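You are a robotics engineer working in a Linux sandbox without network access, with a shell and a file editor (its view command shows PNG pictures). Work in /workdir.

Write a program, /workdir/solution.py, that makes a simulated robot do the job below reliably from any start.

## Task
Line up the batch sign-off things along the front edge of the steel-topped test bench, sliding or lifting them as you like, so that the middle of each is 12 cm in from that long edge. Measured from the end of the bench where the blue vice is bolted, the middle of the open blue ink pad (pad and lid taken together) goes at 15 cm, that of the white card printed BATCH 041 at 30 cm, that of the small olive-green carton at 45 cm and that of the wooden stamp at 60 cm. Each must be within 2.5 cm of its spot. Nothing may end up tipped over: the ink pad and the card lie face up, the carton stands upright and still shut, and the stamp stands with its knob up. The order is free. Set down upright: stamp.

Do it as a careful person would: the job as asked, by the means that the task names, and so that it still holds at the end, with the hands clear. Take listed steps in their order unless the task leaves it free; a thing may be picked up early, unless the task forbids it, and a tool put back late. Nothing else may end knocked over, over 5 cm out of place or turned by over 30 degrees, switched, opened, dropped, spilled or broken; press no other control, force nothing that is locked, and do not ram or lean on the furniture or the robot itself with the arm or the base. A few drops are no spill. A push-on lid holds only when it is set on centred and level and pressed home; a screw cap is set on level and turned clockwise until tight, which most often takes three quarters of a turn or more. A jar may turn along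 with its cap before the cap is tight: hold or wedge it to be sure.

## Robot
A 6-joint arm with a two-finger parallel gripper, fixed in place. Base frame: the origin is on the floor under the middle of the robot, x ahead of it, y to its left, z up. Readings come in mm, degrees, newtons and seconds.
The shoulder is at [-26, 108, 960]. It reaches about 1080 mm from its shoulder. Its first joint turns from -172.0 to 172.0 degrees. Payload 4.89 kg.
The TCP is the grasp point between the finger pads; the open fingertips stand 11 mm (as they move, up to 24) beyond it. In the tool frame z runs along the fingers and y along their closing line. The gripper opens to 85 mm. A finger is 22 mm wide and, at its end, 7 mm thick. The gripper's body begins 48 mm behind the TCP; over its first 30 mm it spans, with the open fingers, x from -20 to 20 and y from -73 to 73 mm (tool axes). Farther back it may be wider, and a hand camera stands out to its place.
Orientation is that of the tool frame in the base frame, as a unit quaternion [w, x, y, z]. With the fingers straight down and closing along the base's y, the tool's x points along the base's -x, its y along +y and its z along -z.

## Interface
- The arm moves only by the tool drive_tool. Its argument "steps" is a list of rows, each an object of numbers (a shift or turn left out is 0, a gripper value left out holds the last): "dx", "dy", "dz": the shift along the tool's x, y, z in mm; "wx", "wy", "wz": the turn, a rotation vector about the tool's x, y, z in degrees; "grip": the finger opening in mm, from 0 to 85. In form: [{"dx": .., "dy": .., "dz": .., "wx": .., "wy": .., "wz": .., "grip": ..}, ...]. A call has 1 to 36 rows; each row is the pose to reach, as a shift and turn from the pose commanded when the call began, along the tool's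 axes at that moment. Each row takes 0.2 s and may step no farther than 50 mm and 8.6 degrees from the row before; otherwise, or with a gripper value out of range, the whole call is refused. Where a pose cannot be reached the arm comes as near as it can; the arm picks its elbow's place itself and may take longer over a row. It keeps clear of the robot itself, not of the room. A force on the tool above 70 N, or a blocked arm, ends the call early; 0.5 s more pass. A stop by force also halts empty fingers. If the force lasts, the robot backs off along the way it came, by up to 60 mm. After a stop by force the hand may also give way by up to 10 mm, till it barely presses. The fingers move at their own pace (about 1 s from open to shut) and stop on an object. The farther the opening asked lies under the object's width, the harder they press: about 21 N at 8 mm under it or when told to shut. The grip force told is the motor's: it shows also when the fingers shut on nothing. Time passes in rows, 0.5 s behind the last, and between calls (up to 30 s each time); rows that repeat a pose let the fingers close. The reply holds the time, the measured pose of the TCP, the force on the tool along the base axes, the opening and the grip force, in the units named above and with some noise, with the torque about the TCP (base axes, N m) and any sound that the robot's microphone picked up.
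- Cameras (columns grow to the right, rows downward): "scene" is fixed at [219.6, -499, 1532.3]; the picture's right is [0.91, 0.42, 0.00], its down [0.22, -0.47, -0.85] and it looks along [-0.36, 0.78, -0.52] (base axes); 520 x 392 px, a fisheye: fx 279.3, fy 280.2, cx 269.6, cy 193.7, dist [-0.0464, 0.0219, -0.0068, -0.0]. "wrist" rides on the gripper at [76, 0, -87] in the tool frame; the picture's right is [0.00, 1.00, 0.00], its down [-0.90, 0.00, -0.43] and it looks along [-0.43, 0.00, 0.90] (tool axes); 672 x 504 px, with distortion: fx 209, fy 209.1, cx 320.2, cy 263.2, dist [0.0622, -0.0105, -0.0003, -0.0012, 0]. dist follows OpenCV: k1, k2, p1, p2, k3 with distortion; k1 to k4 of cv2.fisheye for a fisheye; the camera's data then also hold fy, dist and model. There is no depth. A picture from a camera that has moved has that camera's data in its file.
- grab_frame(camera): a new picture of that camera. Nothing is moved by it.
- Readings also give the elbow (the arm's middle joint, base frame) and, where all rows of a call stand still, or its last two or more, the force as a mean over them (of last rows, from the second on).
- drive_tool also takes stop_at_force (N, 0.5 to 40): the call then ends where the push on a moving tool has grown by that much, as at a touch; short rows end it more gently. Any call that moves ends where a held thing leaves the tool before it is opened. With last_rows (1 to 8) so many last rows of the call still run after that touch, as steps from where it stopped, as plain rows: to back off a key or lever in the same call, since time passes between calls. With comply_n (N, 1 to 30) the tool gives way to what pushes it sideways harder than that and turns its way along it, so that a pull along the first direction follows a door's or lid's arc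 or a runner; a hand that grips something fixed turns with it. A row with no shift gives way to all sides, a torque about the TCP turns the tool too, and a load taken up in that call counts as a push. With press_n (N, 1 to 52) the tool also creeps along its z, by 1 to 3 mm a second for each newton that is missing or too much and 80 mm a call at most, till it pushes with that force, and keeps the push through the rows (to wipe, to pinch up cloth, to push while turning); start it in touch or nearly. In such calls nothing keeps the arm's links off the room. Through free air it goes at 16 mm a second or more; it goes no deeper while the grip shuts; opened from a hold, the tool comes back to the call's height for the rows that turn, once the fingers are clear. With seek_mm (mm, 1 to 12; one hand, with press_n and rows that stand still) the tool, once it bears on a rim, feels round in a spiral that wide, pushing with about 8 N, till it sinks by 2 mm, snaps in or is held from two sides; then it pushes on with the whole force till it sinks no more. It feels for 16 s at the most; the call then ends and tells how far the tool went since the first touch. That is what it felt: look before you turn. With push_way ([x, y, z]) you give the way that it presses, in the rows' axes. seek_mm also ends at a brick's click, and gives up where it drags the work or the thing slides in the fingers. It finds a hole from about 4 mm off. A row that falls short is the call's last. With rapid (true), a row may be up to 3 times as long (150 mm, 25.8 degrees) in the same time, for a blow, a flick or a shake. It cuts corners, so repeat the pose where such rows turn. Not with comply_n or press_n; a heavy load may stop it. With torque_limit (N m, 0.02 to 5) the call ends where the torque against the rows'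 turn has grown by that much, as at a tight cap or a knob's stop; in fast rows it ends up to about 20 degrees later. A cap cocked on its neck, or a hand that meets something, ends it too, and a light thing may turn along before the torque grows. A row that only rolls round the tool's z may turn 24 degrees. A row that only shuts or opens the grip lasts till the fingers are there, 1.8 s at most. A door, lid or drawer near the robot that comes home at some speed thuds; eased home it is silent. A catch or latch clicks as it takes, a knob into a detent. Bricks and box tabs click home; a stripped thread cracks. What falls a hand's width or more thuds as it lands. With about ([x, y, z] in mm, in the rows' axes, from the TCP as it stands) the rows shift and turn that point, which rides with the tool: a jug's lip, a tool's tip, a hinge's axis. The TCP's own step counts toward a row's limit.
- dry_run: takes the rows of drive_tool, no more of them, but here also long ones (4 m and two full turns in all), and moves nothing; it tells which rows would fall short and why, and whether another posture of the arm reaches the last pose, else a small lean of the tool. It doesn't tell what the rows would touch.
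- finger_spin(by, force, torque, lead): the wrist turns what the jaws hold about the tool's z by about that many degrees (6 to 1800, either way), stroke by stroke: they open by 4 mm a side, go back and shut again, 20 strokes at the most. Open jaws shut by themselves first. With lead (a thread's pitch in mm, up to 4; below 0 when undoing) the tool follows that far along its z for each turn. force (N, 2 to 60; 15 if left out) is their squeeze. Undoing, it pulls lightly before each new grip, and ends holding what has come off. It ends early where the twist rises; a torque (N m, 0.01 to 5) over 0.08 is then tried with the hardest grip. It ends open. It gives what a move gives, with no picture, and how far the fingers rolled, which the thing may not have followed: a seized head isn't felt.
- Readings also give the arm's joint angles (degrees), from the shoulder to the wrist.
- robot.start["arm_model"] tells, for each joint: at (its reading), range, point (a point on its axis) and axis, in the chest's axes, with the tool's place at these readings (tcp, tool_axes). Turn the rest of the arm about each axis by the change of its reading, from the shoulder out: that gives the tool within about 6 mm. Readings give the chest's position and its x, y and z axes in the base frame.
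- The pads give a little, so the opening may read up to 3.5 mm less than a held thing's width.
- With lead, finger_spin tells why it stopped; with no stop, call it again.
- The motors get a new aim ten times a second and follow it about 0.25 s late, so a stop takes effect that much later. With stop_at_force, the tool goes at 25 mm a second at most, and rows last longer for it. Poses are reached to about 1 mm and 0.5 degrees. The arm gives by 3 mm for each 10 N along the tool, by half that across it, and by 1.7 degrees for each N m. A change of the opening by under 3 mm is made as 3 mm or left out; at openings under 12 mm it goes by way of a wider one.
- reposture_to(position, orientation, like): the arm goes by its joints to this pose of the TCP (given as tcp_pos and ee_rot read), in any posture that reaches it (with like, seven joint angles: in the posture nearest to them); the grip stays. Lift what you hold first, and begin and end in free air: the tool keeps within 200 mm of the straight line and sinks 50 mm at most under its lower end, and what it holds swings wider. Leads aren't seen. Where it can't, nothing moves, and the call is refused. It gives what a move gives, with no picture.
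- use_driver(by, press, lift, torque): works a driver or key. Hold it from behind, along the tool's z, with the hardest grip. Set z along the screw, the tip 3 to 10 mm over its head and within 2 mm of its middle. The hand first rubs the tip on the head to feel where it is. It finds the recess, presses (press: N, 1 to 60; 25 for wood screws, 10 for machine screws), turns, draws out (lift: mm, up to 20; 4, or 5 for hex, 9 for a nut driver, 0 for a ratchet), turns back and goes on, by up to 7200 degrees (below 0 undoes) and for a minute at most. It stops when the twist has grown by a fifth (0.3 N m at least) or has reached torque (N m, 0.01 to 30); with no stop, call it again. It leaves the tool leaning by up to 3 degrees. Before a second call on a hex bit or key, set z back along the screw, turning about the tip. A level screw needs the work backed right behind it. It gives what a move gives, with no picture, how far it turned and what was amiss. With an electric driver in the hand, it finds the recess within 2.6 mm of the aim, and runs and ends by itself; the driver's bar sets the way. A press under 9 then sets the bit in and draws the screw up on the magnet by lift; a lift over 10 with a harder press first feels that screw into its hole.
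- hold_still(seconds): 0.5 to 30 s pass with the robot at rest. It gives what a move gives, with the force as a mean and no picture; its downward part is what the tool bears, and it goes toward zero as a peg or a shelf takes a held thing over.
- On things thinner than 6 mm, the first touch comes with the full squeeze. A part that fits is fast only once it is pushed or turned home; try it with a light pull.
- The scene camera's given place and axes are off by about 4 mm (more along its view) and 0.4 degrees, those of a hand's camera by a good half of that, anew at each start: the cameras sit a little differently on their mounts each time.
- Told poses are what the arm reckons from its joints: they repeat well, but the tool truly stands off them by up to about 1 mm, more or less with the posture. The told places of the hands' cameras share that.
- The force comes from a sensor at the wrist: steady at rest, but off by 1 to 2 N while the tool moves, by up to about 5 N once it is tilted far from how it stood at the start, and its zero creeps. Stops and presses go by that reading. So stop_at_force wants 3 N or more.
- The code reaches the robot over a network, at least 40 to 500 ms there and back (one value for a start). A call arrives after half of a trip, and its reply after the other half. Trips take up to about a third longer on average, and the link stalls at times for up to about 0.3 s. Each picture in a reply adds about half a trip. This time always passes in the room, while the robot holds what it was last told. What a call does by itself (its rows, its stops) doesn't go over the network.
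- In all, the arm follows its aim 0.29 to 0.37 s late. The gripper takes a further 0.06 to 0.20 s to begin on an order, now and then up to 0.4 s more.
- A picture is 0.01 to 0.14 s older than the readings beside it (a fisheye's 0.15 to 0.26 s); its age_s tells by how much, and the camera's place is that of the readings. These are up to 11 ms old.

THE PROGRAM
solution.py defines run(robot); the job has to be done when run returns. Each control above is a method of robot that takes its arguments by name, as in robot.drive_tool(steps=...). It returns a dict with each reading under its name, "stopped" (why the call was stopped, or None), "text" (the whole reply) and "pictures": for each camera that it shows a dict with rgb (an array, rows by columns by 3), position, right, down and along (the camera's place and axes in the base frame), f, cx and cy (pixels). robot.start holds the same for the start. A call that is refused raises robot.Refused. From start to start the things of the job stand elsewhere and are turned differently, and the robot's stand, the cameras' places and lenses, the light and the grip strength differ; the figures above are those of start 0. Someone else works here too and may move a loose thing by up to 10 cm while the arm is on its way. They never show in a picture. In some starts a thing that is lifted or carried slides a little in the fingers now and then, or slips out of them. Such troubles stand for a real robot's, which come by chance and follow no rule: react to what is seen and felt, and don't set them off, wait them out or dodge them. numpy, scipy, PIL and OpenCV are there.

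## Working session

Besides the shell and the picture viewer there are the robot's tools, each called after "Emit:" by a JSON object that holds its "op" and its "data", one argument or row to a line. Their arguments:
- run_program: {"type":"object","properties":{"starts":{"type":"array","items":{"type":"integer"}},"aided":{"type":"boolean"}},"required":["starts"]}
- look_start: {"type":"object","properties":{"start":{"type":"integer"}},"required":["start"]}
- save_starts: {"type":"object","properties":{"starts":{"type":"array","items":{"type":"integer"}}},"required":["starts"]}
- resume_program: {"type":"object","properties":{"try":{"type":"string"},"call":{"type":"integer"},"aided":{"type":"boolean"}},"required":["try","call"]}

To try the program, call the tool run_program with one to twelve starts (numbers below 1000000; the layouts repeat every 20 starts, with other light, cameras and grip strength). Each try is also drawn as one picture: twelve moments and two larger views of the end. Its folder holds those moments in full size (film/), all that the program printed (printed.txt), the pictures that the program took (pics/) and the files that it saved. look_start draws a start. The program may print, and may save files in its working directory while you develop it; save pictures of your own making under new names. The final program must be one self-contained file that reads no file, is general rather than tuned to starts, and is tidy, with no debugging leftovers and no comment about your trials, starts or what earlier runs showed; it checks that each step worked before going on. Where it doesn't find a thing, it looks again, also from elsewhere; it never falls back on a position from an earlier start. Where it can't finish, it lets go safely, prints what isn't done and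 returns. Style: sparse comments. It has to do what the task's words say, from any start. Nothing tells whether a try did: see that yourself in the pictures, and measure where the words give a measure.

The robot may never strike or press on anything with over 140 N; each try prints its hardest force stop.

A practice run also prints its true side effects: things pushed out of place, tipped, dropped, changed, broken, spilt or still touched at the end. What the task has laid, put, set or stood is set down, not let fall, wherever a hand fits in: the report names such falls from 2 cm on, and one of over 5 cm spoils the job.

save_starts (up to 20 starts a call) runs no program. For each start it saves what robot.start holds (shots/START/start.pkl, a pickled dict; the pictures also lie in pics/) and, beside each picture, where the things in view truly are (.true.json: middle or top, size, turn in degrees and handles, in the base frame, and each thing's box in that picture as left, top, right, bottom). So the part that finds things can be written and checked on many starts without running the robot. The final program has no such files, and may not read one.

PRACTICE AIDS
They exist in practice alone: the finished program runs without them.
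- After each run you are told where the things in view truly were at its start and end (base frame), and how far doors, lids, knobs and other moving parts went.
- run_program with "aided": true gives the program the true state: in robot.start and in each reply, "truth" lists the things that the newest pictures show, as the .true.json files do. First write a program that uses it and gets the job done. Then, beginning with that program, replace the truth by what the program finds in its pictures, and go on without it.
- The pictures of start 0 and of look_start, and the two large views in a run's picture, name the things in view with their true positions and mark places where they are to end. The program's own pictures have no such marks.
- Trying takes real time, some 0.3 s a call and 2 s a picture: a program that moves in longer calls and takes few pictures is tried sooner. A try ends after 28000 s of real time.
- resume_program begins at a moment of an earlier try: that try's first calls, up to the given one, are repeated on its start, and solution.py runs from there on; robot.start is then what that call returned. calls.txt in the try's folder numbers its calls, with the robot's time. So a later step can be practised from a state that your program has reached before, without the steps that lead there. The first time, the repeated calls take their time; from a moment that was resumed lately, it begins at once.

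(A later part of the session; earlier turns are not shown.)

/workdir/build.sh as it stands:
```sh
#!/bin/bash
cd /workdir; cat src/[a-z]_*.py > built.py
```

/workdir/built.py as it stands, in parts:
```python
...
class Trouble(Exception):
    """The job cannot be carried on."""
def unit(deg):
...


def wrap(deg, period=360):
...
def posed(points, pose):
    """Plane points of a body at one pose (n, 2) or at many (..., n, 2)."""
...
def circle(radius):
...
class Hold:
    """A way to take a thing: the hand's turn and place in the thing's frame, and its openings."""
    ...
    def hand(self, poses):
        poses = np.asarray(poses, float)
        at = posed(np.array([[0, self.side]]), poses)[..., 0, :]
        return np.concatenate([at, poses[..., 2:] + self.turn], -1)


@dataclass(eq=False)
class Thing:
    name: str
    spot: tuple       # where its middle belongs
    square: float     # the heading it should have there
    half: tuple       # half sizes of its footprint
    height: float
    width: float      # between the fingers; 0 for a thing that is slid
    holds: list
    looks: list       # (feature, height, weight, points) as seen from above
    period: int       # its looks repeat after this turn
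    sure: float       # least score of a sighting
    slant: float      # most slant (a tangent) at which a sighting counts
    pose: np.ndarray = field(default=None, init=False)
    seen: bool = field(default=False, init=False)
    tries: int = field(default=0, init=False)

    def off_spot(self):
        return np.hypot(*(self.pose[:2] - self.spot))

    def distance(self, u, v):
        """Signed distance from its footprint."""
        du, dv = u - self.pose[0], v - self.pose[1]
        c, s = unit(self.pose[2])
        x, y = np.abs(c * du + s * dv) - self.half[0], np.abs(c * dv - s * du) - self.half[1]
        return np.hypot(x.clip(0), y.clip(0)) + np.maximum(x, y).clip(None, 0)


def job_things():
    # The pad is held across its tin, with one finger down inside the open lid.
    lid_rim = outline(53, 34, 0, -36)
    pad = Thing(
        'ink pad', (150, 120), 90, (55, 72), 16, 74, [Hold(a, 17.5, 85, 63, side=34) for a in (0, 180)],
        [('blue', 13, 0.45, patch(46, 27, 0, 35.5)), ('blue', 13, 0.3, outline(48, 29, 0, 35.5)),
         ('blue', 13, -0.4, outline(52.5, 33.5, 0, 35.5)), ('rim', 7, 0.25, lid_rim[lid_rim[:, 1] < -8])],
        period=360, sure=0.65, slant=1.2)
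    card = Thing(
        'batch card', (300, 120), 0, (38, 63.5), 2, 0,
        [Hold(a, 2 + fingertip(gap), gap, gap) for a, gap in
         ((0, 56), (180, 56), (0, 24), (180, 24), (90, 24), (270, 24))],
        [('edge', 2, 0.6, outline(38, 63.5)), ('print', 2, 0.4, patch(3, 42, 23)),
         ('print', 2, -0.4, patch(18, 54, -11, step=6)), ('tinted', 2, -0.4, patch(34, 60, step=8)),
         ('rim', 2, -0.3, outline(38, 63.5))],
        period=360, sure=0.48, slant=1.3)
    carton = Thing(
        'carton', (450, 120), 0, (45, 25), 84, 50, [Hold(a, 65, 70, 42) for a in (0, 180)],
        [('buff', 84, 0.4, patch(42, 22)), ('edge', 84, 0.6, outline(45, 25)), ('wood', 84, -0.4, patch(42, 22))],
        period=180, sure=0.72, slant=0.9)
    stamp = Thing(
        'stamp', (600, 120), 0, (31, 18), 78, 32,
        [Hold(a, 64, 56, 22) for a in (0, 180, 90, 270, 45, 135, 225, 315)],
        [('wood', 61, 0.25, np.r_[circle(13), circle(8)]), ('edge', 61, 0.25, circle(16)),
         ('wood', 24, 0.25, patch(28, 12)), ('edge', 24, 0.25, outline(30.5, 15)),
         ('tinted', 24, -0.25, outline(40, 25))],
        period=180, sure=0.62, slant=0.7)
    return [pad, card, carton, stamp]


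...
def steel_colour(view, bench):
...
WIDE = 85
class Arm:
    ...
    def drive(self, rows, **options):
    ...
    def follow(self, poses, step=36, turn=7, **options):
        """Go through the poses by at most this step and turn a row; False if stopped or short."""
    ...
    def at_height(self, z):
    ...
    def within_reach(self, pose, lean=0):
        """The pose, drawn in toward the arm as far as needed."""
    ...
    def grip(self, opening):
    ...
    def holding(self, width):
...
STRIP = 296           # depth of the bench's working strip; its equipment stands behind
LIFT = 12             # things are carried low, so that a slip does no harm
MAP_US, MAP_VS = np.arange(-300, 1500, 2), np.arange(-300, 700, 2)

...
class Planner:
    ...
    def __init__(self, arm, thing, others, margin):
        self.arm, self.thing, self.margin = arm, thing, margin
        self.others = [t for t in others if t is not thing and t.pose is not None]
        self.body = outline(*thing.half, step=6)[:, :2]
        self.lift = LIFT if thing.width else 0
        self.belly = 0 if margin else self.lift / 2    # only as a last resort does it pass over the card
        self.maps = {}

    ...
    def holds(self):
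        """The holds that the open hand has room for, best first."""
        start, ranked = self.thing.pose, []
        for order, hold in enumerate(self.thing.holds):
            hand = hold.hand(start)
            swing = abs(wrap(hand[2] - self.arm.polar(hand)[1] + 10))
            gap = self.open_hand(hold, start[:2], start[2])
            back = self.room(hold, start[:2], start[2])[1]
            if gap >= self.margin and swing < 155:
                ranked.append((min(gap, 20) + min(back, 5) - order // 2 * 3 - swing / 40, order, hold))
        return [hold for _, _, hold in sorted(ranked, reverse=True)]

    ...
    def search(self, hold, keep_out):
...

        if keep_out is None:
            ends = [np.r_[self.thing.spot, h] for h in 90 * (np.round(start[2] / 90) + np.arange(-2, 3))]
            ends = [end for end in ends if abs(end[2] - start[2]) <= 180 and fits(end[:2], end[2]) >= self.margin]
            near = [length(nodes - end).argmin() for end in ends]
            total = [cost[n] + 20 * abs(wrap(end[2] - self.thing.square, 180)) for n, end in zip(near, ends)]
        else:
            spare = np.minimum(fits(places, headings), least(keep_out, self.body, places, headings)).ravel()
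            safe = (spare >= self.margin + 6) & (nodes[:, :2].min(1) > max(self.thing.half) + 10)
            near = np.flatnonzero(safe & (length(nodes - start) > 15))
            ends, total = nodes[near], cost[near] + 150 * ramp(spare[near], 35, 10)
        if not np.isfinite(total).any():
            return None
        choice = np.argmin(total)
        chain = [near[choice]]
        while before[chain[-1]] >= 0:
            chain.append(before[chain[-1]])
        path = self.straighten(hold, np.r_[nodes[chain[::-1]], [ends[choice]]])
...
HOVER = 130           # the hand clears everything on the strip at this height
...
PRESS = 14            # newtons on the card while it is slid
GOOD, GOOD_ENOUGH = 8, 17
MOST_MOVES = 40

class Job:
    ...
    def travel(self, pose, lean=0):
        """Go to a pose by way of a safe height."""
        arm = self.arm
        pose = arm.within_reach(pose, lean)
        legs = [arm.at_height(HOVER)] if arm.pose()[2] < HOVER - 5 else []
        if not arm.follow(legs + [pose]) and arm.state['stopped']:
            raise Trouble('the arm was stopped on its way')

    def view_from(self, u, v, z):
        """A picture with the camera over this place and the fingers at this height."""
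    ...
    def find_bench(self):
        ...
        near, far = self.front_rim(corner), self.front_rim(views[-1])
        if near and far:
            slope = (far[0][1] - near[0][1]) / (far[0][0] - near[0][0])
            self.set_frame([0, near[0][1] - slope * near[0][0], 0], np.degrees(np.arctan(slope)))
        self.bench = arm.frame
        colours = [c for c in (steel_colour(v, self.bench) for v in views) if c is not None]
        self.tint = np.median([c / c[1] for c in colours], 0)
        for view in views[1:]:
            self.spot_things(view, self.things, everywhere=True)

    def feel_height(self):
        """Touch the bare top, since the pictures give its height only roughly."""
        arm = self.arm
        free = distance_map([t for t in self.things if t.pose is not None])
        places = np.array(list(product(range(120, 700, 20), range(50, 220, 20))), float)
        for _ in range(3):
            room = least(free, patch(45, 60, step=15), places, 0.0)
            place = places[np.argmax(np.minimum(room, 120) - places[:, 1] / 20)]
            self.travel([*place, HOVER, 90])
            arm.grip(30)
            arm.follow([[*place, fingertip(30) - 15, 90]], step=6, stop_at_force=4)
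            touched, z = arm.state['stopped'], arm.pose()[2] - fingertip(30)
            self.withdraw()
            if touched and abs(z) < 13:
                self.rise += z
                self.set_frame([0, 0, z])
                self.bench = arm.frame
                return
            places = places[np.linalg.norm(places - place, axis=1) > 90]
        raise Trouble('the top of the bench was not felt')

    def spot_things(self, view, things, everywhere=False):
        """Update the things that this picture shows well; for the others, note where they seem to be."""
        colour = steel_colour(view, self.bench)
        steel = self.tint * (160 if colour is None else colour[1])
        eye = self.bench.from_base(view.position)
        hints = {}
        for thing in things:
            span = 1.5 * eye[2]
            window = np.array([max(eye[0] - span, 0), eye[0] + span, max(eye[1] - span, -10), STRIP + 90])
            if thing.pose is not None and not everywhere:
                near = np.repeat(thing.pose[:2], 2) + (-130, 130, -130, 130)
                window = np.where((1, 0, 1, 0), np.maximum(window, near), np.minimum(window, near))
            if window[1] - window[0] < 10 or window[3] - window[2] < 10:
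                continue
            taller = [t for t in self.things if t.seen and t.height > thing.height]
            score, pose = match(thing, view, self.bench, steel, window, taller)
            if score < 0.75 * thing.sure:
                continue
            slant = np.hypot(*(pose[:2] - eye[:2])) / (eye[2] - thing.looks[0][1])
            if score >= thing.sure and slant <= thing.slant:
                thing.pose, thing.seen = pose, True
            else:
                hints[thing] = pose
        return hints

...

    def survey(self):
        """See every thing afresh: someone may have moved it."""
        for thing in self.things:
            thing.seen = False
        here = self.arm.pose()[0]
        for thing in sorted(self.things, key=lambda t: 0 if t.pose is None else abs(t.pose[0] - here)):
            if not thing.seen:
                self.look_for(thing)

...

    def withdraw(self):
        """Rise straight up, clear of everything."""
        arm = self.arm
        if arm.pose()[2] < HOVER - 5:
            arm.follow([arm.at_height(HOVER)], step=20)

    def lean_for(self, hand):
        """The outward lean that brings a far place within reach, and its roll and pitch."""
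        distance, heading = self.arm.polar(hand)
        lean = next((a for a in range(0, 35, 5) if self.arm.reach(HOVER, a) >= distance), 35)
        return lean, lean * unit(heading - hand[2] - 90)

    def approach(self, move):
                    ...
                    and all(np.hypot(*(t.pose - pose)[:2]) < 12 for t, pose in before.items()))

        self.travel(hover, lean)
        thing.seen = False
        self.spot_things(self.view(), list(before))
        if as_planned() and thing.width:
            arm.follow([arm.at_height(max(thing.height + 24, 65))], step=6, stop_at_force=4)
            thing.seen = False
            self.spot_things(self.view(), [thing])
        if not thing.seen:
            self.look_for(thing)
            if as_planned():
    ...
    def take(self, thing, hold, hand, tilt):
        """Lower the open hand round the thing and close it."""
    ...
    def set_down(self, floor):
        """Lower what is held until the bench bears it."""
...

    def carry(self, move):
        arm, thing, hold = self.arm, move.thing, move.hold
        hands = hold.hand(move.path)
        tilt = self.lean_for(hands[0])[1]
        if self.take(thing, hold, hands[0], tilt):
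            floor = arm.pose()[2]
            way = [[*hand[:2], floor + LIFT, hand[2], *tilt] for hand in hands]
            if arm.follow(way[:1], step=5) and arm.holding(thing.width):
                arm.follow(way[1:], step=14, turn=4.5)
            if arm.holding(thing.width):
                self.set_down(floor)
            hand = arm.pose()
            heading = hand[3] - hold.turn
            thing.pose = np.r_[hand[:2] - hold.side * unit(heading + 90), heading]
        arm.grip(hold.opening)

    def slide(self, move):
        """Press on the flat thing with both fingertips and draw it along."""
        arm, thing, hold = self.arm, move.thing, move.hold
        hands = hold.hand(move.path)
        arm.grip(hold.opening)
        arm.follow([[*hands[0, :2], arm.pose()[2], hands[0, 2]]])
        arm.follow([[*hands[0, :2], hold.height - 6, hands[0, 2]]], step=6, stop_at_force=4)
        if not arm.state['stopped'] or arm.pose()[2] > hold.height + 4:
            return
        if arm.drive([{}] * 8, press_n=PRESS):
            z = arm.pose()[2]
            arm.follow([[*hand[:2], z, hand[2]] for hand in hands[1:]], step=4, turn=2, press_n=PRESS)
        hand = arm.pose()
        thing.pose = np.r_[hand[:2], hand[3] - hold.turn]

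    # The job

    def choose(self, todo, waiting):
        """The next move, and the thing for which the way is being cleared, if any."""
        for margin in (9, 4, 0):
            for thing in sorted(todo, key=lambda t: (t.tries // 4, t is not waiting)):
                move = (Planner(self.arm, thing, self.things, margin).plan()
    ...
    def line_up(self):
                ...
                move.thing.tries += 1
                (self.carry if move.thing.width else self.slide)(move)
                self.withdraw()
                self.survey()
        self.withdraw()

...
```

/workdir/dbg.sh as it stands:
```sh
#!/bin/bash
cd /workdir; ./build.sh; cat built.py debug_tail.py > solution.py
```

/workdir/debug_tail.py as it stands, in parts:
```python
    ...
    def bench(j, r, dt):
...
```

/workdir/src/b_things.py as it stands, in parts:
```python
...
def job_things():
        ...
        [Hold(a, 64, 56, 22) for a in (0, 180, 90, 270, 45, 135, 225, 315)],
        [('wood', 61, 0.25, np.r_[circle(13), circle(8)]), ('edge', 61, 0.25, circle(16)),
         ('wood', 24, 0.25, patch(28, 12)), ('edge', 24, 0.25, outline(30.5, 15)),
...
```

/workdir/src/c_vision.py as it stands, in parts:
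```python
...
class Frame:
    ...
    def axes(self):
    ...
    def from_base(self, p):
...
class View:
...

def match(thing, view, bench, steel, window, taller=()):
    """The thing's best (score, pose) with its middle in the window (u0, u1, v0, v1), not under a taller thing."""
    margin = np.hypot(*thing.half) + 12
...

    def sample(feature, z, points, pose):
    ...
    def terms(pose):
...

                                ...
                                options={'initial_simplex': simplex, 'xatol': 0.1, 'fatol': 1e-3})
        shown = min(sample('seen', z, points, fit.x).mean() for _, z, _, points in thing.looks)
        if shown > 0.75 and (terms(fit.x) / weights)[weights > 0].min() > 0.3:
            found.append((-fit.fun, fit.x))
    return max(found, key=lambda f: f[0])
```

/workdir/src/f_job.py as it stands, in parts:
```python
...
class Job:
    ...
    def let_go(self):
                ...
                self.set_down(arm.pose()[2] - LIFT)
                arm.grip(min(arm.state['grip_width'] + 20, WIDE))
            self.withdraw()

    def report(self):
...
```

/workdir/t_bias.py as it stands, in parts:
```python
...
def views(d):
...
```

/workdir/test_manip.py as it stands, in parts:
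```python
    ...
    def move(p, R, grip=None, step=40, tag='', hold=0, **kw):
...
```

View /workdir/view/a.png

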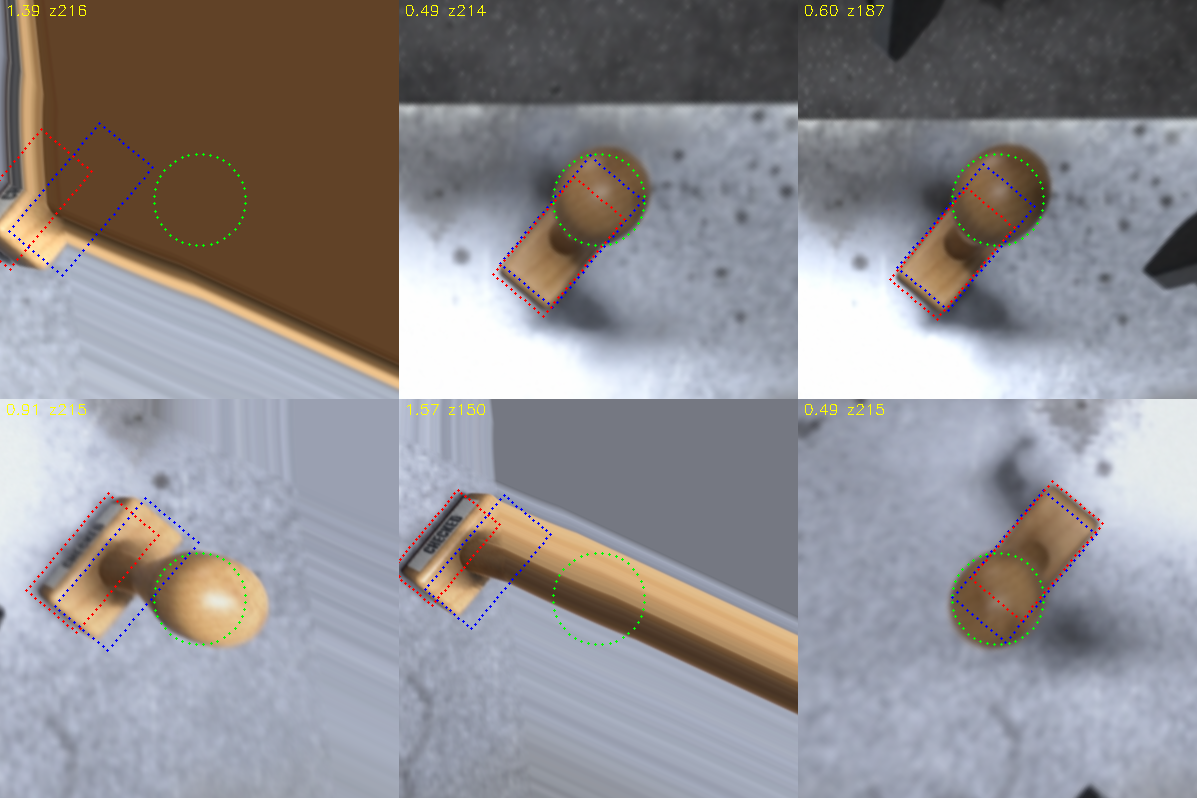

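```bash
cd /workdir && python3 - <<'E'
def sub(f, a, b):
    s=open(f).read(); assert s.count(a)==1, (f,a,s.count(a)); open(f,'w').write(s.replace(a,b))
sub('src/b_things.py',"[('wood', 61, 0.25, np.r_[circle(13), circle(8)]), ('edge', 61, 0.25, circle(16)),","[('wood', 66, 0.25, np.r_[circle(13), circle(8)]), ('edge', 66, 0.25, circle(15.5)),")
sub('src/c_vision.py','''def match(thing, view, bench, steel, window, taller=()):
    """The thing's best (score, pose) with its middle in the window (u0, u1, v0, v1), not under a taller thing."""''','''def match(thing, view, bench, steel, window, taller=(), close=False):
    """The thing's best (score, pose) with its middle in the window (u0, u1, v0, v1), not under a taller thing.

    From close up, the fingers may hide much of it.
    """''')
sub('src/c_vision.py','''        shown = min(sample('seen', z, points, fit.x).mean() for _, z, _, points in thing.looks)
        if shown > 0.75 and (terms(fit.x) / weights)[weights > 0].min() > 0.3:
            found.append((-fit.fun, fit.x))
''','''        shown = np.array([sample('seen', z, points, fit.x).mean() for _, z, _, points in thing.looks])
        if shown.min() > (0.35 if close else 0.75):
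            values = terms(fit.x) / (shown if close else 1)
            if (values / weights)[weights > 0].min() > 0.3:
                found.append((values.sum(), fit.x))
''')
E
./build.sh; cat > t_low.py <<'E'
from t_bias import *
for d in sorted(sum((glob.glob(g) for g in sys.argv[1].split(',')),[])):
    last=None
    for call,v,fr,steel,poses,seen in views(d):
        eye=fr.from_base(v.position); tcp=eye+fr.axes.T@(v.axes.T@np.array([0,-0.9*-76+0.43*-87*-1,0]))*0
        if eye[2]<205:
            t=min(job_things(),key=lambda t:np.hypot(*(poses[t.name][:2]-eye[:2]-0)) if t.width and np.hypot(*(poses[t.name][:2]-eye[:2]))>60 else 1e9)
            p=poses[t.name]; o=[]
            for vv in (last,v):
                s,q=match(t,vv,fr,steel,np.repeat(p[:2],2)+(-20,20,-20,20),close=vv is v)
                o.append('%.2f '%s+('' if q is None else '(%.1f %.1f %.0f)'%((q-p[:3])[:2]@unit(p[2]),(q-p[:3])[:2]@unit(p[2]+90),wrap(q[2]-p[2],t.period))))
            print(d[-7:],t.name,int(eye[2]),*o)
        last=v
E
python3 t_low.py 'runs/012_*' | sort -k2,2 -s
```

```text
start10 carton 192 0.86 (0.8 0.9 -0) 0.86 (0.6 0.9 -0)
start12 carton 191 0.84 (0.5 -0.7 1) 0.83 (0.7 -0.8 1)
start13 carton 194 0.82 (-2.6 -0.9 0) 0.80 (-2.3 -0.7 -0)
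start14 carton 193 0.88 (-0.0 0.1 -0) 0.88 (-0.2 0.1 -0)
start15 carton 197 0.83 (-0.8 -0.5 0) 0.80 (-0.1 -0.1 0)
start16 carton 152 0.00  0.00 
start16 carton 194 0.84 (1.5 0.1 0) 0.78 (1.8 -0.0 0)
start17 carton 197 0.82 (0.5 -1.1 0) 0.79 (0.8 -1.2 0)
start18 carton 201 0.87 (2.5 -1.3 -0) 0.83 (2.8 -1.0 0)
start19 carton 198 0.87 (1.0 -0.6 0) 0.84 (1.2 -0.5 0)
start10 ink pad 149 0.89 (0.4 1.3 -0) 0.94 (1.0 1.3 0)
start12 ink pad 149 0.95 (-0.3 0.5 0) 0.96 (0.1 0.1 0)
start13 ink pad 150 0.91 (-2.2 -0.4 -0) 0.94 (-1.3 -0.2 0)
start14 ink pad 150 0.91 (-0.4 0.4 -0) 0.95 (-0.3 0.3 0)
start15 ink pad 154 0.93 (-0.3 1.2 0) 0.95 (0.4 1.1 0)
start16 ink pad 152 0.92 (1.4 0.7 -0) 0.93 (1.6 0.2 -0)
start18 ink pad 158 0.93 (2.1 -0.4 0) 0.95 (2.4 -0.2 0)
start19 ink pad 155 0.94 (1.8 0.5 0) 0.94 (1.6 0.8 -0)
start10 stamp 186 0.82 (0.4 -0.0 1) 0.81 (1.5 -0.4 1)
start12 stamp 187 0.84 (1.2 -0.6 -2) 0.81 (0.2 -0.7 -2)
start13 stamp 187 0.83 (1.4 0.4 -1) 0.80 (2.4 0.4 1)
start14 stamp 187 0.83 (0.8 -0.1 -3) 0.80 (1.5 -0.6 1)
start15 stamp 191 0.83 (-0.1 -0.3 -0) 0.80 (1.4 -0.7 1)
start16 stamp 189 0.84 (-1.0 -0.2 -1) 0.80 (0.6 -0.7 -1)
start17 stamp 155 0.00  0.00 
start17 stamp 191 0.83 (-0.9 -0.2 -0) 0.79 (-0.3 -0.7 4)
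start18 stamp 195 0.85 (-2.8 1.3 -0) 0.80 (-0.9 0.8 3)
start19 stamp 192 0.83 (-0.9 -0.4 0) 0.81 (1.9 -0.2 -3)
start19 stamp 192 0.83 (1.6 -0.7 1) 0.82 (1.3 -0.7 3)
```

```bash
cd /workdir && python3 - <<'E'
def sub(f, a, b):
    s=open(f).read(); assert s.count(a)==1, (f,a,s.count(a)); open(f,'w').write(s.replace(a,b))
# Block base class
s=open('src/b_things.py').read()
a=s.index('@dataclass(eq=False)\nclass Thing'); b=s.index('def job_things')
s=s[:a]+'''@dataclass(eq=False)
class Block:
    """Something that takes up room on the bench."""
    name: str
    half: tuple       # half sizes of its footprint
    height: float
    pose: np.ndarray = field(default=None, kw_only=True)

    def distance(self, u, v):
        """Signed distance from its footprint."""
        du, dv = u - self.pose[0], v - self.pose[1]
        c, s = unit(self.pose[2])
        x, y = np.abs(c * du + s * dv) - self.half[0], np.abs(c * dv - s * du) - self.half[1]
        return np.hypot(x.clip(0), y.clip(0)) + np.maximum(x, y).clip(None, 0)


@dataclass(eq=False)
class Thing(Block):
    spot: tuple       # where its middle belongs
    square: float     # the heading it should have there
    width: float      # between the fingers; 0 for a thing that is slid
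    holds: list
    looks: list       # (feature, height, weight, points) as seen from above
    period: int       # its looks repeat after this turn
    sure: float       # least score of a sighting
    slant: float      # most slant (a tangent) at which a sighting counts
    seen: bool = False
    tries: int = 0
    missed: list = field(default_factory=list)    # holds that failed

    def off_spot(self):
        return np.hypot(*(self.pose[:2] - self.spot))


'''+s[b:]
s=s.replace("'ink pad', (150, 120), 90, (55, 72), 16, 74, [Hold(a, 17.5, 85, 63, side=34) for a in (0, 180)],","'ink pad', (55, 72), 16, (150, 120), 90, 75, [Hold(a, 17.5, 85, 63, side=34) for a in (0, 180)],")
s=s.replace("'batch card', (300, 120), 0, (38, 63.5), 2, 0,","'batch card', (38, 63.5), 2, (300, 120), 0, 0,")
s=s.replace("'carton', (450, 120), 0, (45, 25), 84, 50,","'carton', (45, 25), 84, (450, 120), 0, 50,")
s=s.replace("'stamp', (600, 120), 0, (31, 18), 78, 32,","'stamp', (31, 18), 78, (600, 120), 0, 32,")
open('src/b_things.py','w').write(s)

sub('src/e_plan.py','''MAP_US, MAP_VS =''','''VICE = Block('vice with its crank', (45, 130), 130, pose=np.array([110, 385, 0]))
MAP_US, MAP_VS =''')
sub('src/e_plan.py','self.others = [t for t in others if t is not thing and t.pose is not None]','self.others = [VICE] + [t for t in others if t is not thing and t.pose is not None]')
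sub('src/e_plan.py','''                ranked.append((min(gap, 20) + min(back, 5) - order // 2 * 3 - swing / 40, order, hold))
''','''                merit = min(gap, 20) + min(back, 5) - order // 2 * 3 - swing / 40 - 8 * self.thing.missed.count(hold)
                ranked.append((merit, order, hold))
''')
sub('src/e_plan.py','''            safe = (spare >= self.margin + 6) & (nodes[:, :2].min(1) > max(self.thing.half) + 10)
''','''            corners = posed(np.array(list(product(*[(-h, h) for h in self.thing.half]))), nodes)
            safe = (spare >= self.margin + 6) & (corners.min((1, 2)) > 10)
''')
s=open('src/f_job.py').read()
a=s.index('    def spot_things('); b=s.index('    def survey(self)')
s=s[:a]+'''    def spot_things(self, view, things, radius=NEAR):
        """Update the things that this picture shows well; for the others, note where they seem to be."""
        colour = steel_colour(view, self.bench)
        steel = self.tint * (160 if colour is None else colour[1])
        eye = self.bench.from_base(view.position)
        span = 1.5 * eye[2]
        hints = {}
        for thing in things:
            window = np.array([max(eye[0] - span, 0), eye[0] + span, max(eye[1] - span, -10), STRIP + 90])
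            if thing.pose is not None:
                near = np.repeat(thing.pose[:2], 2) + (-radius, radius, -radius, radius)
                window = np.where((1, 0, 1, 0), np.maximum(window, near), np.minimum(window, near))
            if window[1] - window[0] < 10 or window[3] - window[2] < 10:
                continue
            taller = [t for t in self.things if t.seen and t.height > thing.height]
            score, pose = match(thing, view, self.bench, steel, window, taller, radius == CLOSE)
            if score < 0.75 * thing.sure:
                continue
            slant = np.hypot(*(pose[:2] - eye[:2])) / (eye[2] - thing.looks[0][1])
            if score >= thing.sure and slant <= thing.slant:
                thing.pose, thing.seen = pose, True
            else:
                hints[thing] = pose
        return hints

    def look_for(self, thing):
        """Look from several places near where the thing was, then along the whole strip."""
        def look(u, v, z, radius):
            view = self.view_from(u, v, z)
            return self.spot_things(view, [t for t in self.things if not t.seen], radius).get(thing)

        stations = []
        if thing.pose is not None:
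            u, v = thing.pose[:2]
            stations = [(u + du, v + dv, z, NEAR) for du, dv, z in
                        ((0, -20, 200), (110, -10, 170), (-110, -10, 170), (0, 50, 200), (0, -80, 200))]
        stations += [(u, v, 220, ANYWHERE) for u, v in
                     ((800, 70), (550, 190), (330, 190), (120, 120), (400, 50), (650, 50), (800, 200), (950, 90))]
        for station in stations:
            hint = look(*station)
            if not thing.seen and hint is not None:
                look(hint[0], hint[1] - 20, 160, ANYWHERE)
            if thing.seen:
                return

'''+s[b:]
s=s.replace("self.spot_things(view, self.things, everywhere=True)","self.spot_things(view, self.things, ANYWHERE)")
s=s.replace("self.spot_things(self.view(), [thing])","self.spot_things(self.view(), [thing], CLOSE)")
s=s.replace("GOOD, GOOD_ENOUGH = 8, 17\n","CLOSE, NEAR, ANYWHERE = 20, 130, 2000    # how far from its last place a thing is sought\nGOOD, GOOD_ENOUGH = 9, 16\n")
a=s.index('    def withdraw(self)'); b=s.index('    def lean_for')
s=s[:a]+'''    def withdraw(self):
        """Rise straight up, clear of everything."""
        arm = self.arm
        for _ in range(3):
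            if arm.pose()[2] > HOVER - 5:
                return
            arm.follow([arm.at_height(HOVER)], step=20)
        if arm.pose()[2] < HOVER - 15:
            raise Trouble('the hand could not rise')

'''+s[b:]
s=s.replace('''        arm = self.arm
        pose = arm.within_reach(pose, lean)
        legs = [arm.at_height(HOVER)] if arm.pose()[2] < HOVER - 5 else []
        if not arm.follow(legs + [pose]) and arm.state['stopped']:
''','''        arm = self.arm
        self.withdraw()
        if not arm.follow([arm.within_reach(pose, lean)]) and arm.state['stopped']:
''')
a=s.index('    def carry(self, move)'); b=s.index('    # The job')
s=s[:a]+'''    def carry(self, move):
        """Lift the thing a little and set it down at the path's end; False if it was not taken."""
        arm, thing, hold = self.arm, move.thing, move.hold
        hands = hold.hand(move.path)
        tilt = self.lean_for(hands[0])[1]
        taken = self.take(thing, hold, hands[0], tilt)
        if taken:
            floor = arm.pose()[2]
            way = [[*hand[:2], floor + LIFT, hand[2], *tilt] for hand in hands]
            if arm.follow(way[:1], step=5) and arm.holding(thing.width):
                arm.follow(way[1:], step=14, turn=4.5)
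            if arm.holding(thing.width):
                self.set_down(floor)
            thing.pose = hold.held(arm.pose()[[0, 1, 3]])
        arm.grip(hold.opening)
        return taken

    def slide(self, move):
        """Press on the flat thing with both fingertips and draw it along; False if that was hindered."""
        arm, thing, hold = self.arm, move.thing, move.hold
        hands = hold.hand(move.path)
        arm.grip(hold.opening)
        if not arm.follow([[*hands[0, :2], arm.pose()[2], hands[0, 2]]]):
            return False
        arm.follow([[*hands[0, :2], hold.height - 6, hands[0, 2]]], step=6, stop_at_force=4)
        if not arm.state['stopped'] or arm.pose()[2] > hold.height + 4:
            return False
        arm.drive([{}] * 8, press_n=PRESS)
        z = arm.pose()[2]
        slid = arm.follow([[*hand[:2], z, hand[2]] for hand in hands[1:]], step=4, turn=2,
                          press_n=PRESS, stop_at_force=15)
        thing.pose = hold.held(arm.pose()[[0, 1, 3]])
        arm.follow([arm.at_height(z + 8)], step=4)
        arm.grip(hold.opening + 6)
        return slid

'''+s[b:]
s=s.replace('''                (self.carry if move.thing.width else self.slide)(move)
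                self.withdraw()
                self.survey()
''','''                if not (self.carry if move.thing.width else self.slide)(move):
                    move.thing.missed.append(move.hold)
                self.survey()
''')
s=s.replace('''        for thing in self.things:
            thing.seen = False
        here =''','''        self.withdraw()
        for thing in self.things:
            thing.seen = False
        here =''')
open('src/f_job.py','w').write(s)
sub('src/b_things.py','''        return np.concatenate([at, poses[..., 2:] + self.turn], -1)
''','''        return np.concatenate([at, poses[..., 2:] + self.turn], -1)

    def held(self, hand):
        heading = hand[2] - self.turn
        return np.r_[hand[:2] - self.side * unit(heading + 90), heading]
''')
E
./dbg.sh; grep -n "def travel" -A8 built.py; time OMP_NUM_THREADS=1 python3 t_plan2.py 0 7
```

```text
705:    def travel(self, pose, lean=0):
706-        """Go to a pose by way of a safe height."""
707-        arm = self.arm
708-        self.withdraw()
709-        if not arm.follow([arm.within_reach(pose, lean)]) and arm.state['stopped']:
710-            raise Trouble('the arm was stopped on its way')
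711-
712-    def view_from(self, u, v, z):
713-        """A picture with the camera over this place and the fingers at this height."""
11 2 [[641, 147, 108], [374, 97, 20], [511, 86, 30], [835, 26, -50]] card* card card* carton* pad card carton stamp
10 6 [[651, 202, 103], [353, 189, 20], [511, 170, 30], [784, 47, -50]] card* carton* pad carton* card carton stamp
Counter({5: 67, 4: 61, 6: 10, 8: 1, 7: 1})
real	1m27.246s
user	2m29.170s
sys	0m22.797s
```

```bash
cd /workdir && python3 - <<'E'
def sub(f, a, b):
    s=open(f).read(); assert s.count(a)==1, (f,a,s.count(a)); open(f,'w').write(s.replace(a,b))
sub('src/f_job.py','''                arm.grip(min(arm.state['grip_width'] + 20, WIDE))
            self.withdraw()
''','''                arm.grip(min(arm.state['grip_width'] + 20, WIDE))
            arm.follow([arm.at_height(max(arm.pose()[2], HOVER))], step=20)
''')
E
./dbg.sh
```

```text
(no output)
```

Emit:
{"op": "run_program", "data": {
  "starts": [11,31,24,26,27,32,37,21],
  "aided": true
}}

```text
start 11: the program ran to its end; ended at 327 s after 144 calls; force stops 0; side effects: none; picture: runs/013_start11/film.png
truly, at the start (base frame, mm): ink pad middle [855.0, 235.0, 828.0], turned -110.0 degrees; batch card middle [630.0, 455.0, 821.0], turned -115.0 degrees; small carton middle [719.0, 350.0, 861.0], turned -105.0 degrees; rubber stamp middle [906.0, 79.0, 859.0], turned -95.0 degrees
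truly, at the end (base frame, mm): ink pad middle [487.0, 624.0, 828.0], turned -135.0 degrees; front of the test bench top [990.0, 142.0, 820.0], turned -135.0 degrees; batch card middle [592.0, 514.0, 821.0], turned -133.0 degrees; small carton middle [698.0, 411.0, 861.0], turned -135.0 degrees; rubber stamp middle [805.0, 307.0, 859.0], turned -44.0 degrees; vice crank middle [590.0, 789.0, 914.0], turned to 0.0 degrees (shut 0.0, open 2520.0); vice jaw middle [679.0, 877.0, 874.0], slid to 0.0 (shut 0.0, open 28.0); small carton flap middle [698.0, 411.0, 904.0], turned to -0.0 degrees (shut 0.0, open 100.0); bench scale middle [817.0, 767.0, 829.0], turned -45.0 degrees; rejected valve middle [870.0, 566.0, 831.0], turned -37.0 degrees; reject tray middle [880.0, 569.0, 840.0], turned -135.0 degrees; top bench drawer middle [663.0, 605.0, 615.0], slid to 0.0 (shut 0.0, open 380.0)
truly, parts that move: small carton flap turns from 0 (shut) to 100 (open) degrees: -0 at the start, -0 to 0.1 on the way, -0 at the end; vice crank turns from 0 (shut) to 2520 (open) degrees: 0 at the start, 0 to 0 on the way, 0 at the end; bench scale tare button slides from 0 (shut) to 2 (open) mm: -0 at the start, -0 to -0 on the way, -0 at the end; vice jaw slides from 0 (shut) to 28 (open) mm: 0 at the start, 0 to 0 on the way, 0 at the end; tally button slides from 0 (shut) to 4 (open) mm: -0 at the start, -0 to -0 on the way, -0 at the end; tally zero button slides from 0 (shut) to 4 (open) mm: -0 at the start, -0 to -0 on the way, -0 at the end; top bench drawer slides from 0 (shut) to 380 (open) mm: 0 at the start, 0 to 0 on the way, 0 at the end; gauge lifting knob slides from 0 (shut) to 40 (open) mm: -0 at the start, -0 to -0 on the way, -0 at the end
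The ink pad is in place, 1 mm from its spot.
The batch card is in place, 6 mm from its spot.
The carton is in place, 3 mm from its spot.
The stamp is in place, 1 mm from its spot.

start 31: the program ran to its end; ended at 352 s after 141 calls; force stops 0; side effects: none; picture: runs/013_start31/film.png
truly, at the start (base frame, mm): ink pad middle [855.0, 235.0, 828.0], turned -110.0 degrees; front of the test bench top [990.0, 141.0, 820.0], turned -135.0 degrees; batch card middle [630.0, 455.0, 821.0], turned -115.0 degrees; small carton middle [719.0, 350.0, 861.0], turned -105.0 degrees; rubber stamp middle [906.0, 78.0, 859.0], turned -95.0 degrees; small carton flap middle [719.0, 351.0, 904.0], turned to -0.0 degrees (shut 0.0, open 100.0)
truly, at the end (base frame, mm): ink pad middle [490.0, 625.0, 828.0], turned -135.0 degrees; front of the test bench top [990.0, 141.0, 820.0], turned -135.0 degrees; batch card middle [593.0, 518.0, 821.0], turned -135.0 degrees; small carton middle [700.0, 412.0, 861.0], turned -135.0 degrees; vice crank middle [590.0, 788.0, 914.0], turned to 0.0 degrees (shut 0.0, open 2520.0); vice jaw middle [679.0, 877.0, 874.0], slid to 0.0 (shut 0.0, open 28.0); small carton flap middle [701.0, 413.0, 904.0], turned to -0.0 degrees (shut 0.0, open 100.0); bench scale middle [817.0, 767.0, 829.0], turned -45.0 degrees; rejected valve middle [870.0, 566.0, 831.0], turned -37.0 degrees; reject tray middle [880.0, 569.0, 840.0], turned -135.0 degrees
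truly, parts that move: small carton flap turns from 0 (shut) to 100 (open) degrees: -0 at the start, -0 to -0 on the way, -0 at the end; vice crank turns from 0 (shut) to 2520 (open) degrees: 0 at the start, 0 to 0 on the way, 0 at the end; bench scale tare button slides from 0 (shut) to 2 (open) mm: -0 at the start, -0 to -0 on the way, -0 at the end; vice jaw slides from 0 (shut) to 28 (open) mm: 0 at the start, 0 to 0 on the way, 0 at the end; tally button slides from 0 (shut) to 4 (open) mm: -0 at the start, -0 to -0 on the way, -0 at the end; tally zero button slides from 0 (shut) to 4 (open) mm: -0 at the start, -0 to -0 on the way, -0 at the end; top bench drawer slides from 0 (shut) to 380 (open) mm: 0 at the start, 0 to 0 on the way, 0 at the end
The ink pad is in place, 1 mm from its spot.
The batch card is in place, 2 mm from its spot.
The carton is in place, 1 mm from its spot.
The stamp is in place, 3 mm from its spot.

start 24: the program ran to its end; ended at 393 s after 153 calls; force stops 0; side effects: none; picture: runs/013_start24/film.png
truly, at the start (base frame, mm): ink pad middle [782.0, 229.0, 828.0], turned -110.0 degrees; front of the test bench top [884.0, 106.0, 820.0], turned -135.0 degrees; batch card middle [556.0, 476.0, 821.0], turned -115.0 degrees; small carton middle [672.0, 375.0, 861.0], turned -105.0 degrees; rubber stamp middle [849.0, 91.0, 859.0], turned -95.0 degrees; vice crank middle [484.0, 753.0, 914.0], turned to 0.0 degrees (shut 0.0, open 2520.0)
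truly, at the end (base frame, mm): ink pad middle [382.0, 588.0, 828.0], turned -135.0 degrees; front of the test bench top [884.0, 106.0, 820.0], turned -135.0 degrees; batch card middle [491.0, 484.0, 821.0], turned -136.0 degrees; small carton middle [594.0, 380.0, 861.0], turned -135.0 degrees; rubber stamp middle [702.0, 271.0, 859.0], turned -43.0 degrees; vice crank middle [484.0, 753.0, 914.0], turned to 0.0 degrees (shut 0.0, open 2520.0); vice jaw middle [573.0, 842.0, 874.0], slid to 0.0 (shut 0.0, open 28.0); small carton flap middle [594.0, 380.0, 904.0], turned to -0.0 degrees (shut 0.0, open 100.0); bench scale middle [711.0, 732.0, 829.0], turned -45.0 degrees; rejected valve middle [764.0, 530.0, 831.0], turned -37.0 degrees; reject tray middle [774.0, 534.0, 840.0], turned -135.0 degrees; top bench drawer middle [557.0, 570.0, 615.0], slid to 0.0 (shut 0.0, open 380.0)
truly, parts that move: vice crank turns from 0 (shut) to 2520 (open) degrees: 0 at the start, 0 to 0 on the way, 0 at the end; small carton flap turns from 0 (shut) to 100 (open) degrees: -0 at the start, -0 to -0 on the way, -0 at the end; bench scale tare button slides from 0 (shut) to 2 (open) mm: -0 at the start, -0 to -0 on the way, -0 at the end; vice jaw slides from 0 (shut) to 28 (open) mm: 0 at the start, 0 to 0 on the way, 0 at the end; tally button slides from 0 (shut) to 4 (open) mm: -0 at the start, -0 to -0 on the way, -0 at the end; tally zero button slides from 0 (shut) to 4 (open) mm: -0 at the start, -0 to -0 on the way, -0 at the end; top bench drawer slides from 0 (shut) to 380 (open) mm: 0 at the start, 0 to 0 on the way, 0 at the end; gauge lifting knob slides from 0 (shut) to 40 (open) mm: -0 at the start, -0 to -0 on the way, -0 at the end
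The ink pad is in place, 1 mm from its spot.
The batch card is in place, 2 mm from its spot.
The carton is in place, 4 mm from its spot.
The stamp is in place, 1 mm from its spot.

start 26: the program ran to its end; ended at 494 s after 213 calls; force stops 0; side effects: none; picture: runs/013_start26/film.png
truly, at the start (base frame, mm): ink pad middle [745.0, 231.0, 828.0], turned -110.0 degrees; front of the test bench top [919.0, 142.0, 820.0], turned -135.0 degrees; batch card middle [587.0, 481.0, 821.0], turned -115.0 degrees; small carton middle [635.0, 345.0, 861.0], turned -105.0 degrees; rubber stamp middle [855.0, 50.0, 859.0], turned -95.0 degrees
truly, at the end (base frame, mm): ink pad middle [415.0, 624.0, 828.0], turned -135.0 degrees; batch card middle [523.0, 514.0, 821.0], turned -133.0 degrees; small carton middle [628.0, 411.0, 861.0], turned -134.0 degrees; rubber stamp middle [734.0, 304.0, 859.0], turned -48.0 degrees; vice crank middle [520.0, 789.0, 914.0], turned to 0.0 degrees (shut 0.0, open 2520.0); vice jaw middle [608.0, 877.0, 874.0], slid to 0.0 (shut 0.0, open 28.0); small carton flap middle [628.0, 411.0, 904.0], turned to -0.0 degrees (shut 0.0, open 100.0); bench scale middle [746.0, 767.0, 829.0], turned -45.0 degrees; rejected valve middle [799.0, 566.0, 831.0], turned -37.0 degrees; reject tray middle [810.0, 569.0, 840.0], turned -135.0 degrees; top bench drawer middle [592.0, 605.0, 615.0], slid to 0.0 (shut 0.0, open 380.0)
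truly, parts that move: small carton flap turns from 0 (shut) to 100 (open) degrees: -0 at the start, -0 to -0 on the way, -0 at the end; vice crank turns from 0 (shut) to 2520 (open) degrees: 0 at the start, 0 to 0 on the way, 0 at the end; bench scale tare button slides from 0 (shut) to 2 (open) mm: -0 at the start, -0 to -0 on the way, -0 at the end; vice jaw slides from 0 (shut) to 28 (open) mm: 0 at the start, 0 to 0 on the way, 0 at the end; tally button slides from 0 (shut) to 4 (open) mm: -0 at the start, -0 to -0 on the way, -0 at the end; tally zero button slides from 0 (shut) to 4 (open) mm: -0 at the start, -0 to -0 on the way, -0 at the end; gauge lifting knob slides from 0 (shut) to 40 (open) mm: -0 at the start, -0 to -0 on the way, -0 at the end; top bench drawer slides from 0 (shut) to 380 (open) mm: 0 at the start, 0 to 0 on the way, 0 at the end
The ink pad is in place, 2 mm from its spot.
The batch card is in place, 4 mm from its spot.
The carton is in place, 2 mm from its spot.
The stamp is in place, 4 mm from its spot.

start 27: the program ran to its end; ended at 263 s after 113 calls; force stops 0; side effects: none; picture: runs/013_start27/film.png
truly, at the start (base frame, mm): ink pad middle [792.0, 297.0, 828.0], turned -110.0 degrees; front of the test bench top [919.0, 142.0, 820.0], turned -135.0 degrees; batch card middle [578.0, 484.0, 821.0], turned -115.0 degrees; small carton middle [707.0, 410.0, 861.0], turned -105.0 degrees; rubber stamp middle [865.0, 57.0, 859.0], turned -95.0 degrees
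truly, at the end (base frame, mm): ink pad middle [417.0, 623.0, 828.0], turned -135.0 degrees; batch card middle [522.0, 517.0, 821.0], turned -135.0 degrees; small carton middle [629.0, 413.0, 861.0], turned -136.0 degrees; vice crank middle [520.0, 789.0, 914.0], turned to 0.0 degrees (shut 0.0, open 2520.0); vice jaw middle [608.0, 877.0, 874.0], slid to 0.0 (shut 0.0, open 28.0); small carton flap middle [630.0, 413.0, 904.0], turned to -0.0 degrees (shut 0.0, open 100.0); bench scale middle [746.0, 767.0, 829.0], turned -45.0 degrees; rejected valve middle [799.0, 566.0, 831.0], turned -37.0 degrees; reject tray middle [810.0, 569.0, 840.0], turned -135.0 degrees; top bench drawer middle [592.0, 605.0, 615.0], slid to 0.0 (shut 0.0, open 380.0)
truly, parts that move: small carton flap turns from 0 (shut) to 100 (open) degrees: -0 at the start, -0 to -0 on the way, -0 at the end; vice crank turns from 0 (shut) to 2520 (open) degrees: 0 at the start, 0 to 0 on the way, 0 at the end; bench scale tare button slides from 0 (shut) to 2 (open) mm: -0 at the start, -0 to -0 on the way, -0 at the end; vice jaw slides from 0 (shut) to 28 (open) mm: 0 at the start, 0 to 0 on the way, 0 at the end; tally button slides from 0 (shut) to 4 (open) mm: -0 at the start, -0 to -0 on the way, -0 at the end; tally zero button slides from 0 (shut) to 4 (open) mm: -0 at the start, -0 to -0 on the way, -0 at the end; top bench drawer slides from 0 (shut) to 380 (open) mm: 0 at the start, 0 to 0 on the way, 0 at the end; gauge lifting knob slides from 0 (shut) to 40 (open) mm: -0 at the start, -0 to -0 on the way, -0 at the end
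The ink pad is in place, 1 mm from its spot.
The batch card is in place, 5 mm from its spot.
The carton is in place, 2 mm from its spot.
The stamp is in place, 1 mm from its spot.

start 32: the program ran to its end; ended at 235 s after 112 calls; force stops 0; side effects: none; picture: runs/013_start32/film.png
truly, at the start (base frame, mm): ink pad middle [792.0, 227.0, 828.0], turned -110.0 degrees; front of the test bench top [919.0, 71.0, 820.0], turned -135.0 degrees; batch card middle [582.0, 387.0, 821.0], turned -115.0 degrees; small carton middle [707.0, 340.0, 861.0], turned -105.0 degrees; rubber stamp middle [884.0, 16.0, 859.0], turned -95.0 degrees; small carton flap middle [707.0, 340.0, 904.0], turned to -0.0 degrees (shut 0.0, open 100.0); vice crank middle [520.0, 718.0, 914.0], turned to 0.0 degrees (shut 0.0, open 2520.0); bench scale tare button middle [724.0, 597.0, 839.0], slid to -0.0 (shut 0.0, open 2.0); rejected valve middle [787.0, 521.0, 831.0], turned -40.0 degrees; rejected valve middle [799.0, 495.0, 831.0], turned -37.0 degrees; reject tray middle [810.0, 499.0, 840.0], turned -135.0 degrees; passed valve middle [880.0, 434.0, 831.0], turned -53.0 degrees
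truly, at the end (base frame, mm): ink pad middle [418.0, 553.0, 828.0], turned -135.0 degrees; batch card middle [525.0, 447.0, 821.0], turned -135.0 degrees; small carton middle [630.0, 339.0, 861.0], turned -135.0 degrees; vice crank middle [520.0, 718.0, 914.0], turned to 0.0 degrees (shut 0.0, open 2520.0); vice jaw middle [608.0, 807.0, 874.0], slid to 0.0 (shut 0.0, open 28.0); bench scale tare button middle [724.0, 597.0, 839.0], slid to -0.0 (shut 0.0, open 2.0); small carton flap middle [631.0, 339.0, 904.0], turned to -0.0 degrees (shut 0.0, open 100.0); bench scale middle [746.0, 697.0, 829.0], turned -45.0 degrees; rejected valve middle [787.0, 521.0, 831.0], turned -40.0 degrees; rejected valve middle [799.0, 495.0, 831.0], turned -37.0 degrees; reject tray middle [810.0, 499.0, 840.0], turned -135.0 degrees
truly, parts that move: small carton flap turns from 0 (shut) to 100 (open) degrees: -0 at the start, -0 to -0 on the way, -0 at the end; vice crank turns from 0 (shut) to 2520 (open) degrees: 0 at the start, 0 to 0 on the way, 0 at the end; bench scale tare button slides from 0 (shut) to 2 (open) mm: -0 at the start, -0 to -0 on the way, -0 at the end; vice jaw slides from 0 (shut) to 28 (open) mm: 0 at the start, 0 to 0 on the way, 0 at the end; tally button slides from 0 (shut) to 4 (open) mm: -0 at the start, -0 to -0 on the way, -0 at the end; tally zero button slides from 0 (shut) to 4 (open) mm: -0 at the start, -0 to -0 on the way, -0 at the end; gauge lifting knob slides from 0 (shut) to 40 (open) mm: -0 at the start, -0 to -0 on the way, -0 at the end
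The ink pad is in place, 1 mm from its spot.
The batch card is in place, 1 mm from its spot.
The carton is in place, 3 mm from its spot.
The stamp is in place, 1 mm from its spot.

start 37: the program ran to its end; ended at 253 s after 113 calls; force stops 0; side effects: none; picture: runs/013_start37/film.png
truly, at the start (base frame, mm): ink pad middle [792.0, 226.0, 828.0], turned -110.0 degrees; front of the test bench top [919.0, 71.0, 820.0], turned -135.0 degrees; batch card middle [606.0, 415.0, 821.0], turned -115.0 degrees; small carton middle [729.0, 383.0, 861.0], turned -105.0 degrees; rubber stamp middle [745.0, 91.0, 859.0], turned -95.0 degrees; small carton flap middle [729.0, 383.0, 904.0], turned to -0.0 degrees (shut 0.0, open 100.0)
truly, at the end (base frame, mm): ink pad middle [418.0, 554.0, 828.0], turned -135.0 degrees; front of the test bench top [919.0, 71.0, 820.0], turned -135.0 degrees; batch card middle [522.0, 446.0, 821.0], turned -126.0 degrees; small carton middle [629.0, 343.0, 861.0], turned -135.0 degrees; rubber stamp middle [734.0, 238.0, 859.0], turned -44.0 degrees; vice crank middle [520.0, 718.0, 914.0], turned to 0.0 degrees (shut 0.0, open 2520.0); vice jaw middle [609.0, 807.0, 874.0], slid to 0.0 (shut 0.0, open 28.0); small carton flap middle [629.0, 343.0, 904.0], turned to -0.0 degrees (shut 0.0, open 100.0); bench scale middle [746.0, 697.0, 829.0], turned -45.0 degrees; rejected valve middle [800.0, 495.0, 831.0], turned -37.0 degrees; reject tray middle [810.0, 499.0, 840.0], turned -135.0 degrees; top bench drawer middle [592.0, 534.0, 615.0], slid to 0.0 (shut 0.0, open 380.0)
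truly, parts that move: small carton flap turns from 0 (shut) to 100 (open) degrees: -0 at the start, -0 to -0 on the way, -0 at the end; vice crank turns from 0 (shut) to 2520 (open) degrees: 0 at the start, 0 to 0 on the way, 0 at the end; bench scale tare button slides from 0 (shut) to 2 (open) mm: -0 at the start, -0 to -0 on the way, -0 at the end; vice jaw slides from 0 (shut) to 28 (open) mm: 0 at the start, 0 to 0 on the way, 0 at the end; top bench drawer slides from 0 (shut) to 380 (open) mm: 0 at the start, 0 to 0 on the way, 0 at the end
The ink pad is in place, 2 mm from its spot.
The batch card is in place, 2 mm from its spot.
The carton is in place, 1 mm from its spot.
The stamp is in place, 1 mm from its spot.

start 21: the program ran to its end; ended at 331 s after 151 calls; force stops 0; side effects: none; picture: runs/013_start21/film.png
truly, at the start (base frame, mm): ink pad middle [756.0, 262.0, 828.0], turned -110.0 degrees; front of the test bench top [884.0, 106.0, 820.0], turned -135.0 degrees; batch card middle [588.0, 470.0, 821.0], turned -115.0 degrees; small carton middle [672.0, 375.0, 861.0], turned -105.0 degrees; rubber stamp middle [817.0, 84.0, 859.0], turned -95.0 degrees; small carton flap middle [672.0, 375.0, 904.0], turned to -0.0 degrees (shut 0.0, open 100.0)
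truly, at the end (base frame, mm): ink pad middle [382.0, 589.0, 828.0], turned -136.0 degrees; front of the test bench top [884.0, 106.0, 820.0], turned -135.0 degrees; batch card middle [489.0, 487.0, 821.0], turned -135.0 degrees; small carton middle [594.0, 381.0, 861.0], turned -135.0 degrees; rubber stamp middle [703.0, 273.0, 859.0], turned -49.0 degrees; vice crank middle [484.0, 753.0, 914.0], turned to 0.0 degrees (shut 0.0, open 2520.0); vice jaw middle [573.0, 842.0, 874.0], slid to 0.0 (shut 0.0, open 28.0); small carton flap middle [595.0, 381.0, 904.0], turned to -0.0 degrees (shut 0.0, open 100.0); bench scale middle [711.0, 732.0, 829.0], turned -45.0 degrees; rejected valve middle [764.0, 530.0, 831.0], turned -37.0 degrees; reject tray middle [774.0, 534.0, 840.0], turned -135.0 degrees; top bench drawer middle [557.0, 570.0, 615.0], slid to 0.0 (shut 0.0, open 380.0)
truly, parts that move: small carton flap turns from 0 (shut) to 100 (open) degrees: -0 at the start, -0 to -0 on the way, -0 at the end; vice crank turns from 0 (shut) to 2520 (open) degrees: 0 at the start, 0 to 0 on the way, 0 at the end; bench scale tare button slides from 0 (shut) to 2 (open) mm: -0 at the start, -0 to -0 on the way, -0 at the end; vice jaw slides from 0 (shut) to 28 (open) mm: 0 at the start, 0 to 0 on the way, 0 at the end; tally button slides from 0 (shut) to 4 (open) mm: -0 at the start, -0 to -0 on the way, -0 at the end; top bench drawer slides from 0 (shut) to 380 (open) mm: 0 at the start, 0 to 0 on the way, 0 at the end; tally zero button slides from 0 (shut) to 4 (open) mm: -0 at the start, -0 to -0 on the way, -0 at the end
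The ink pad is in place, 1 mm from its spot.
The batch card is in place, 5 mm from its spot.
The carton is in place, 3 mm from its spot.
The stamp is in place, 2 mm from its spot.
```

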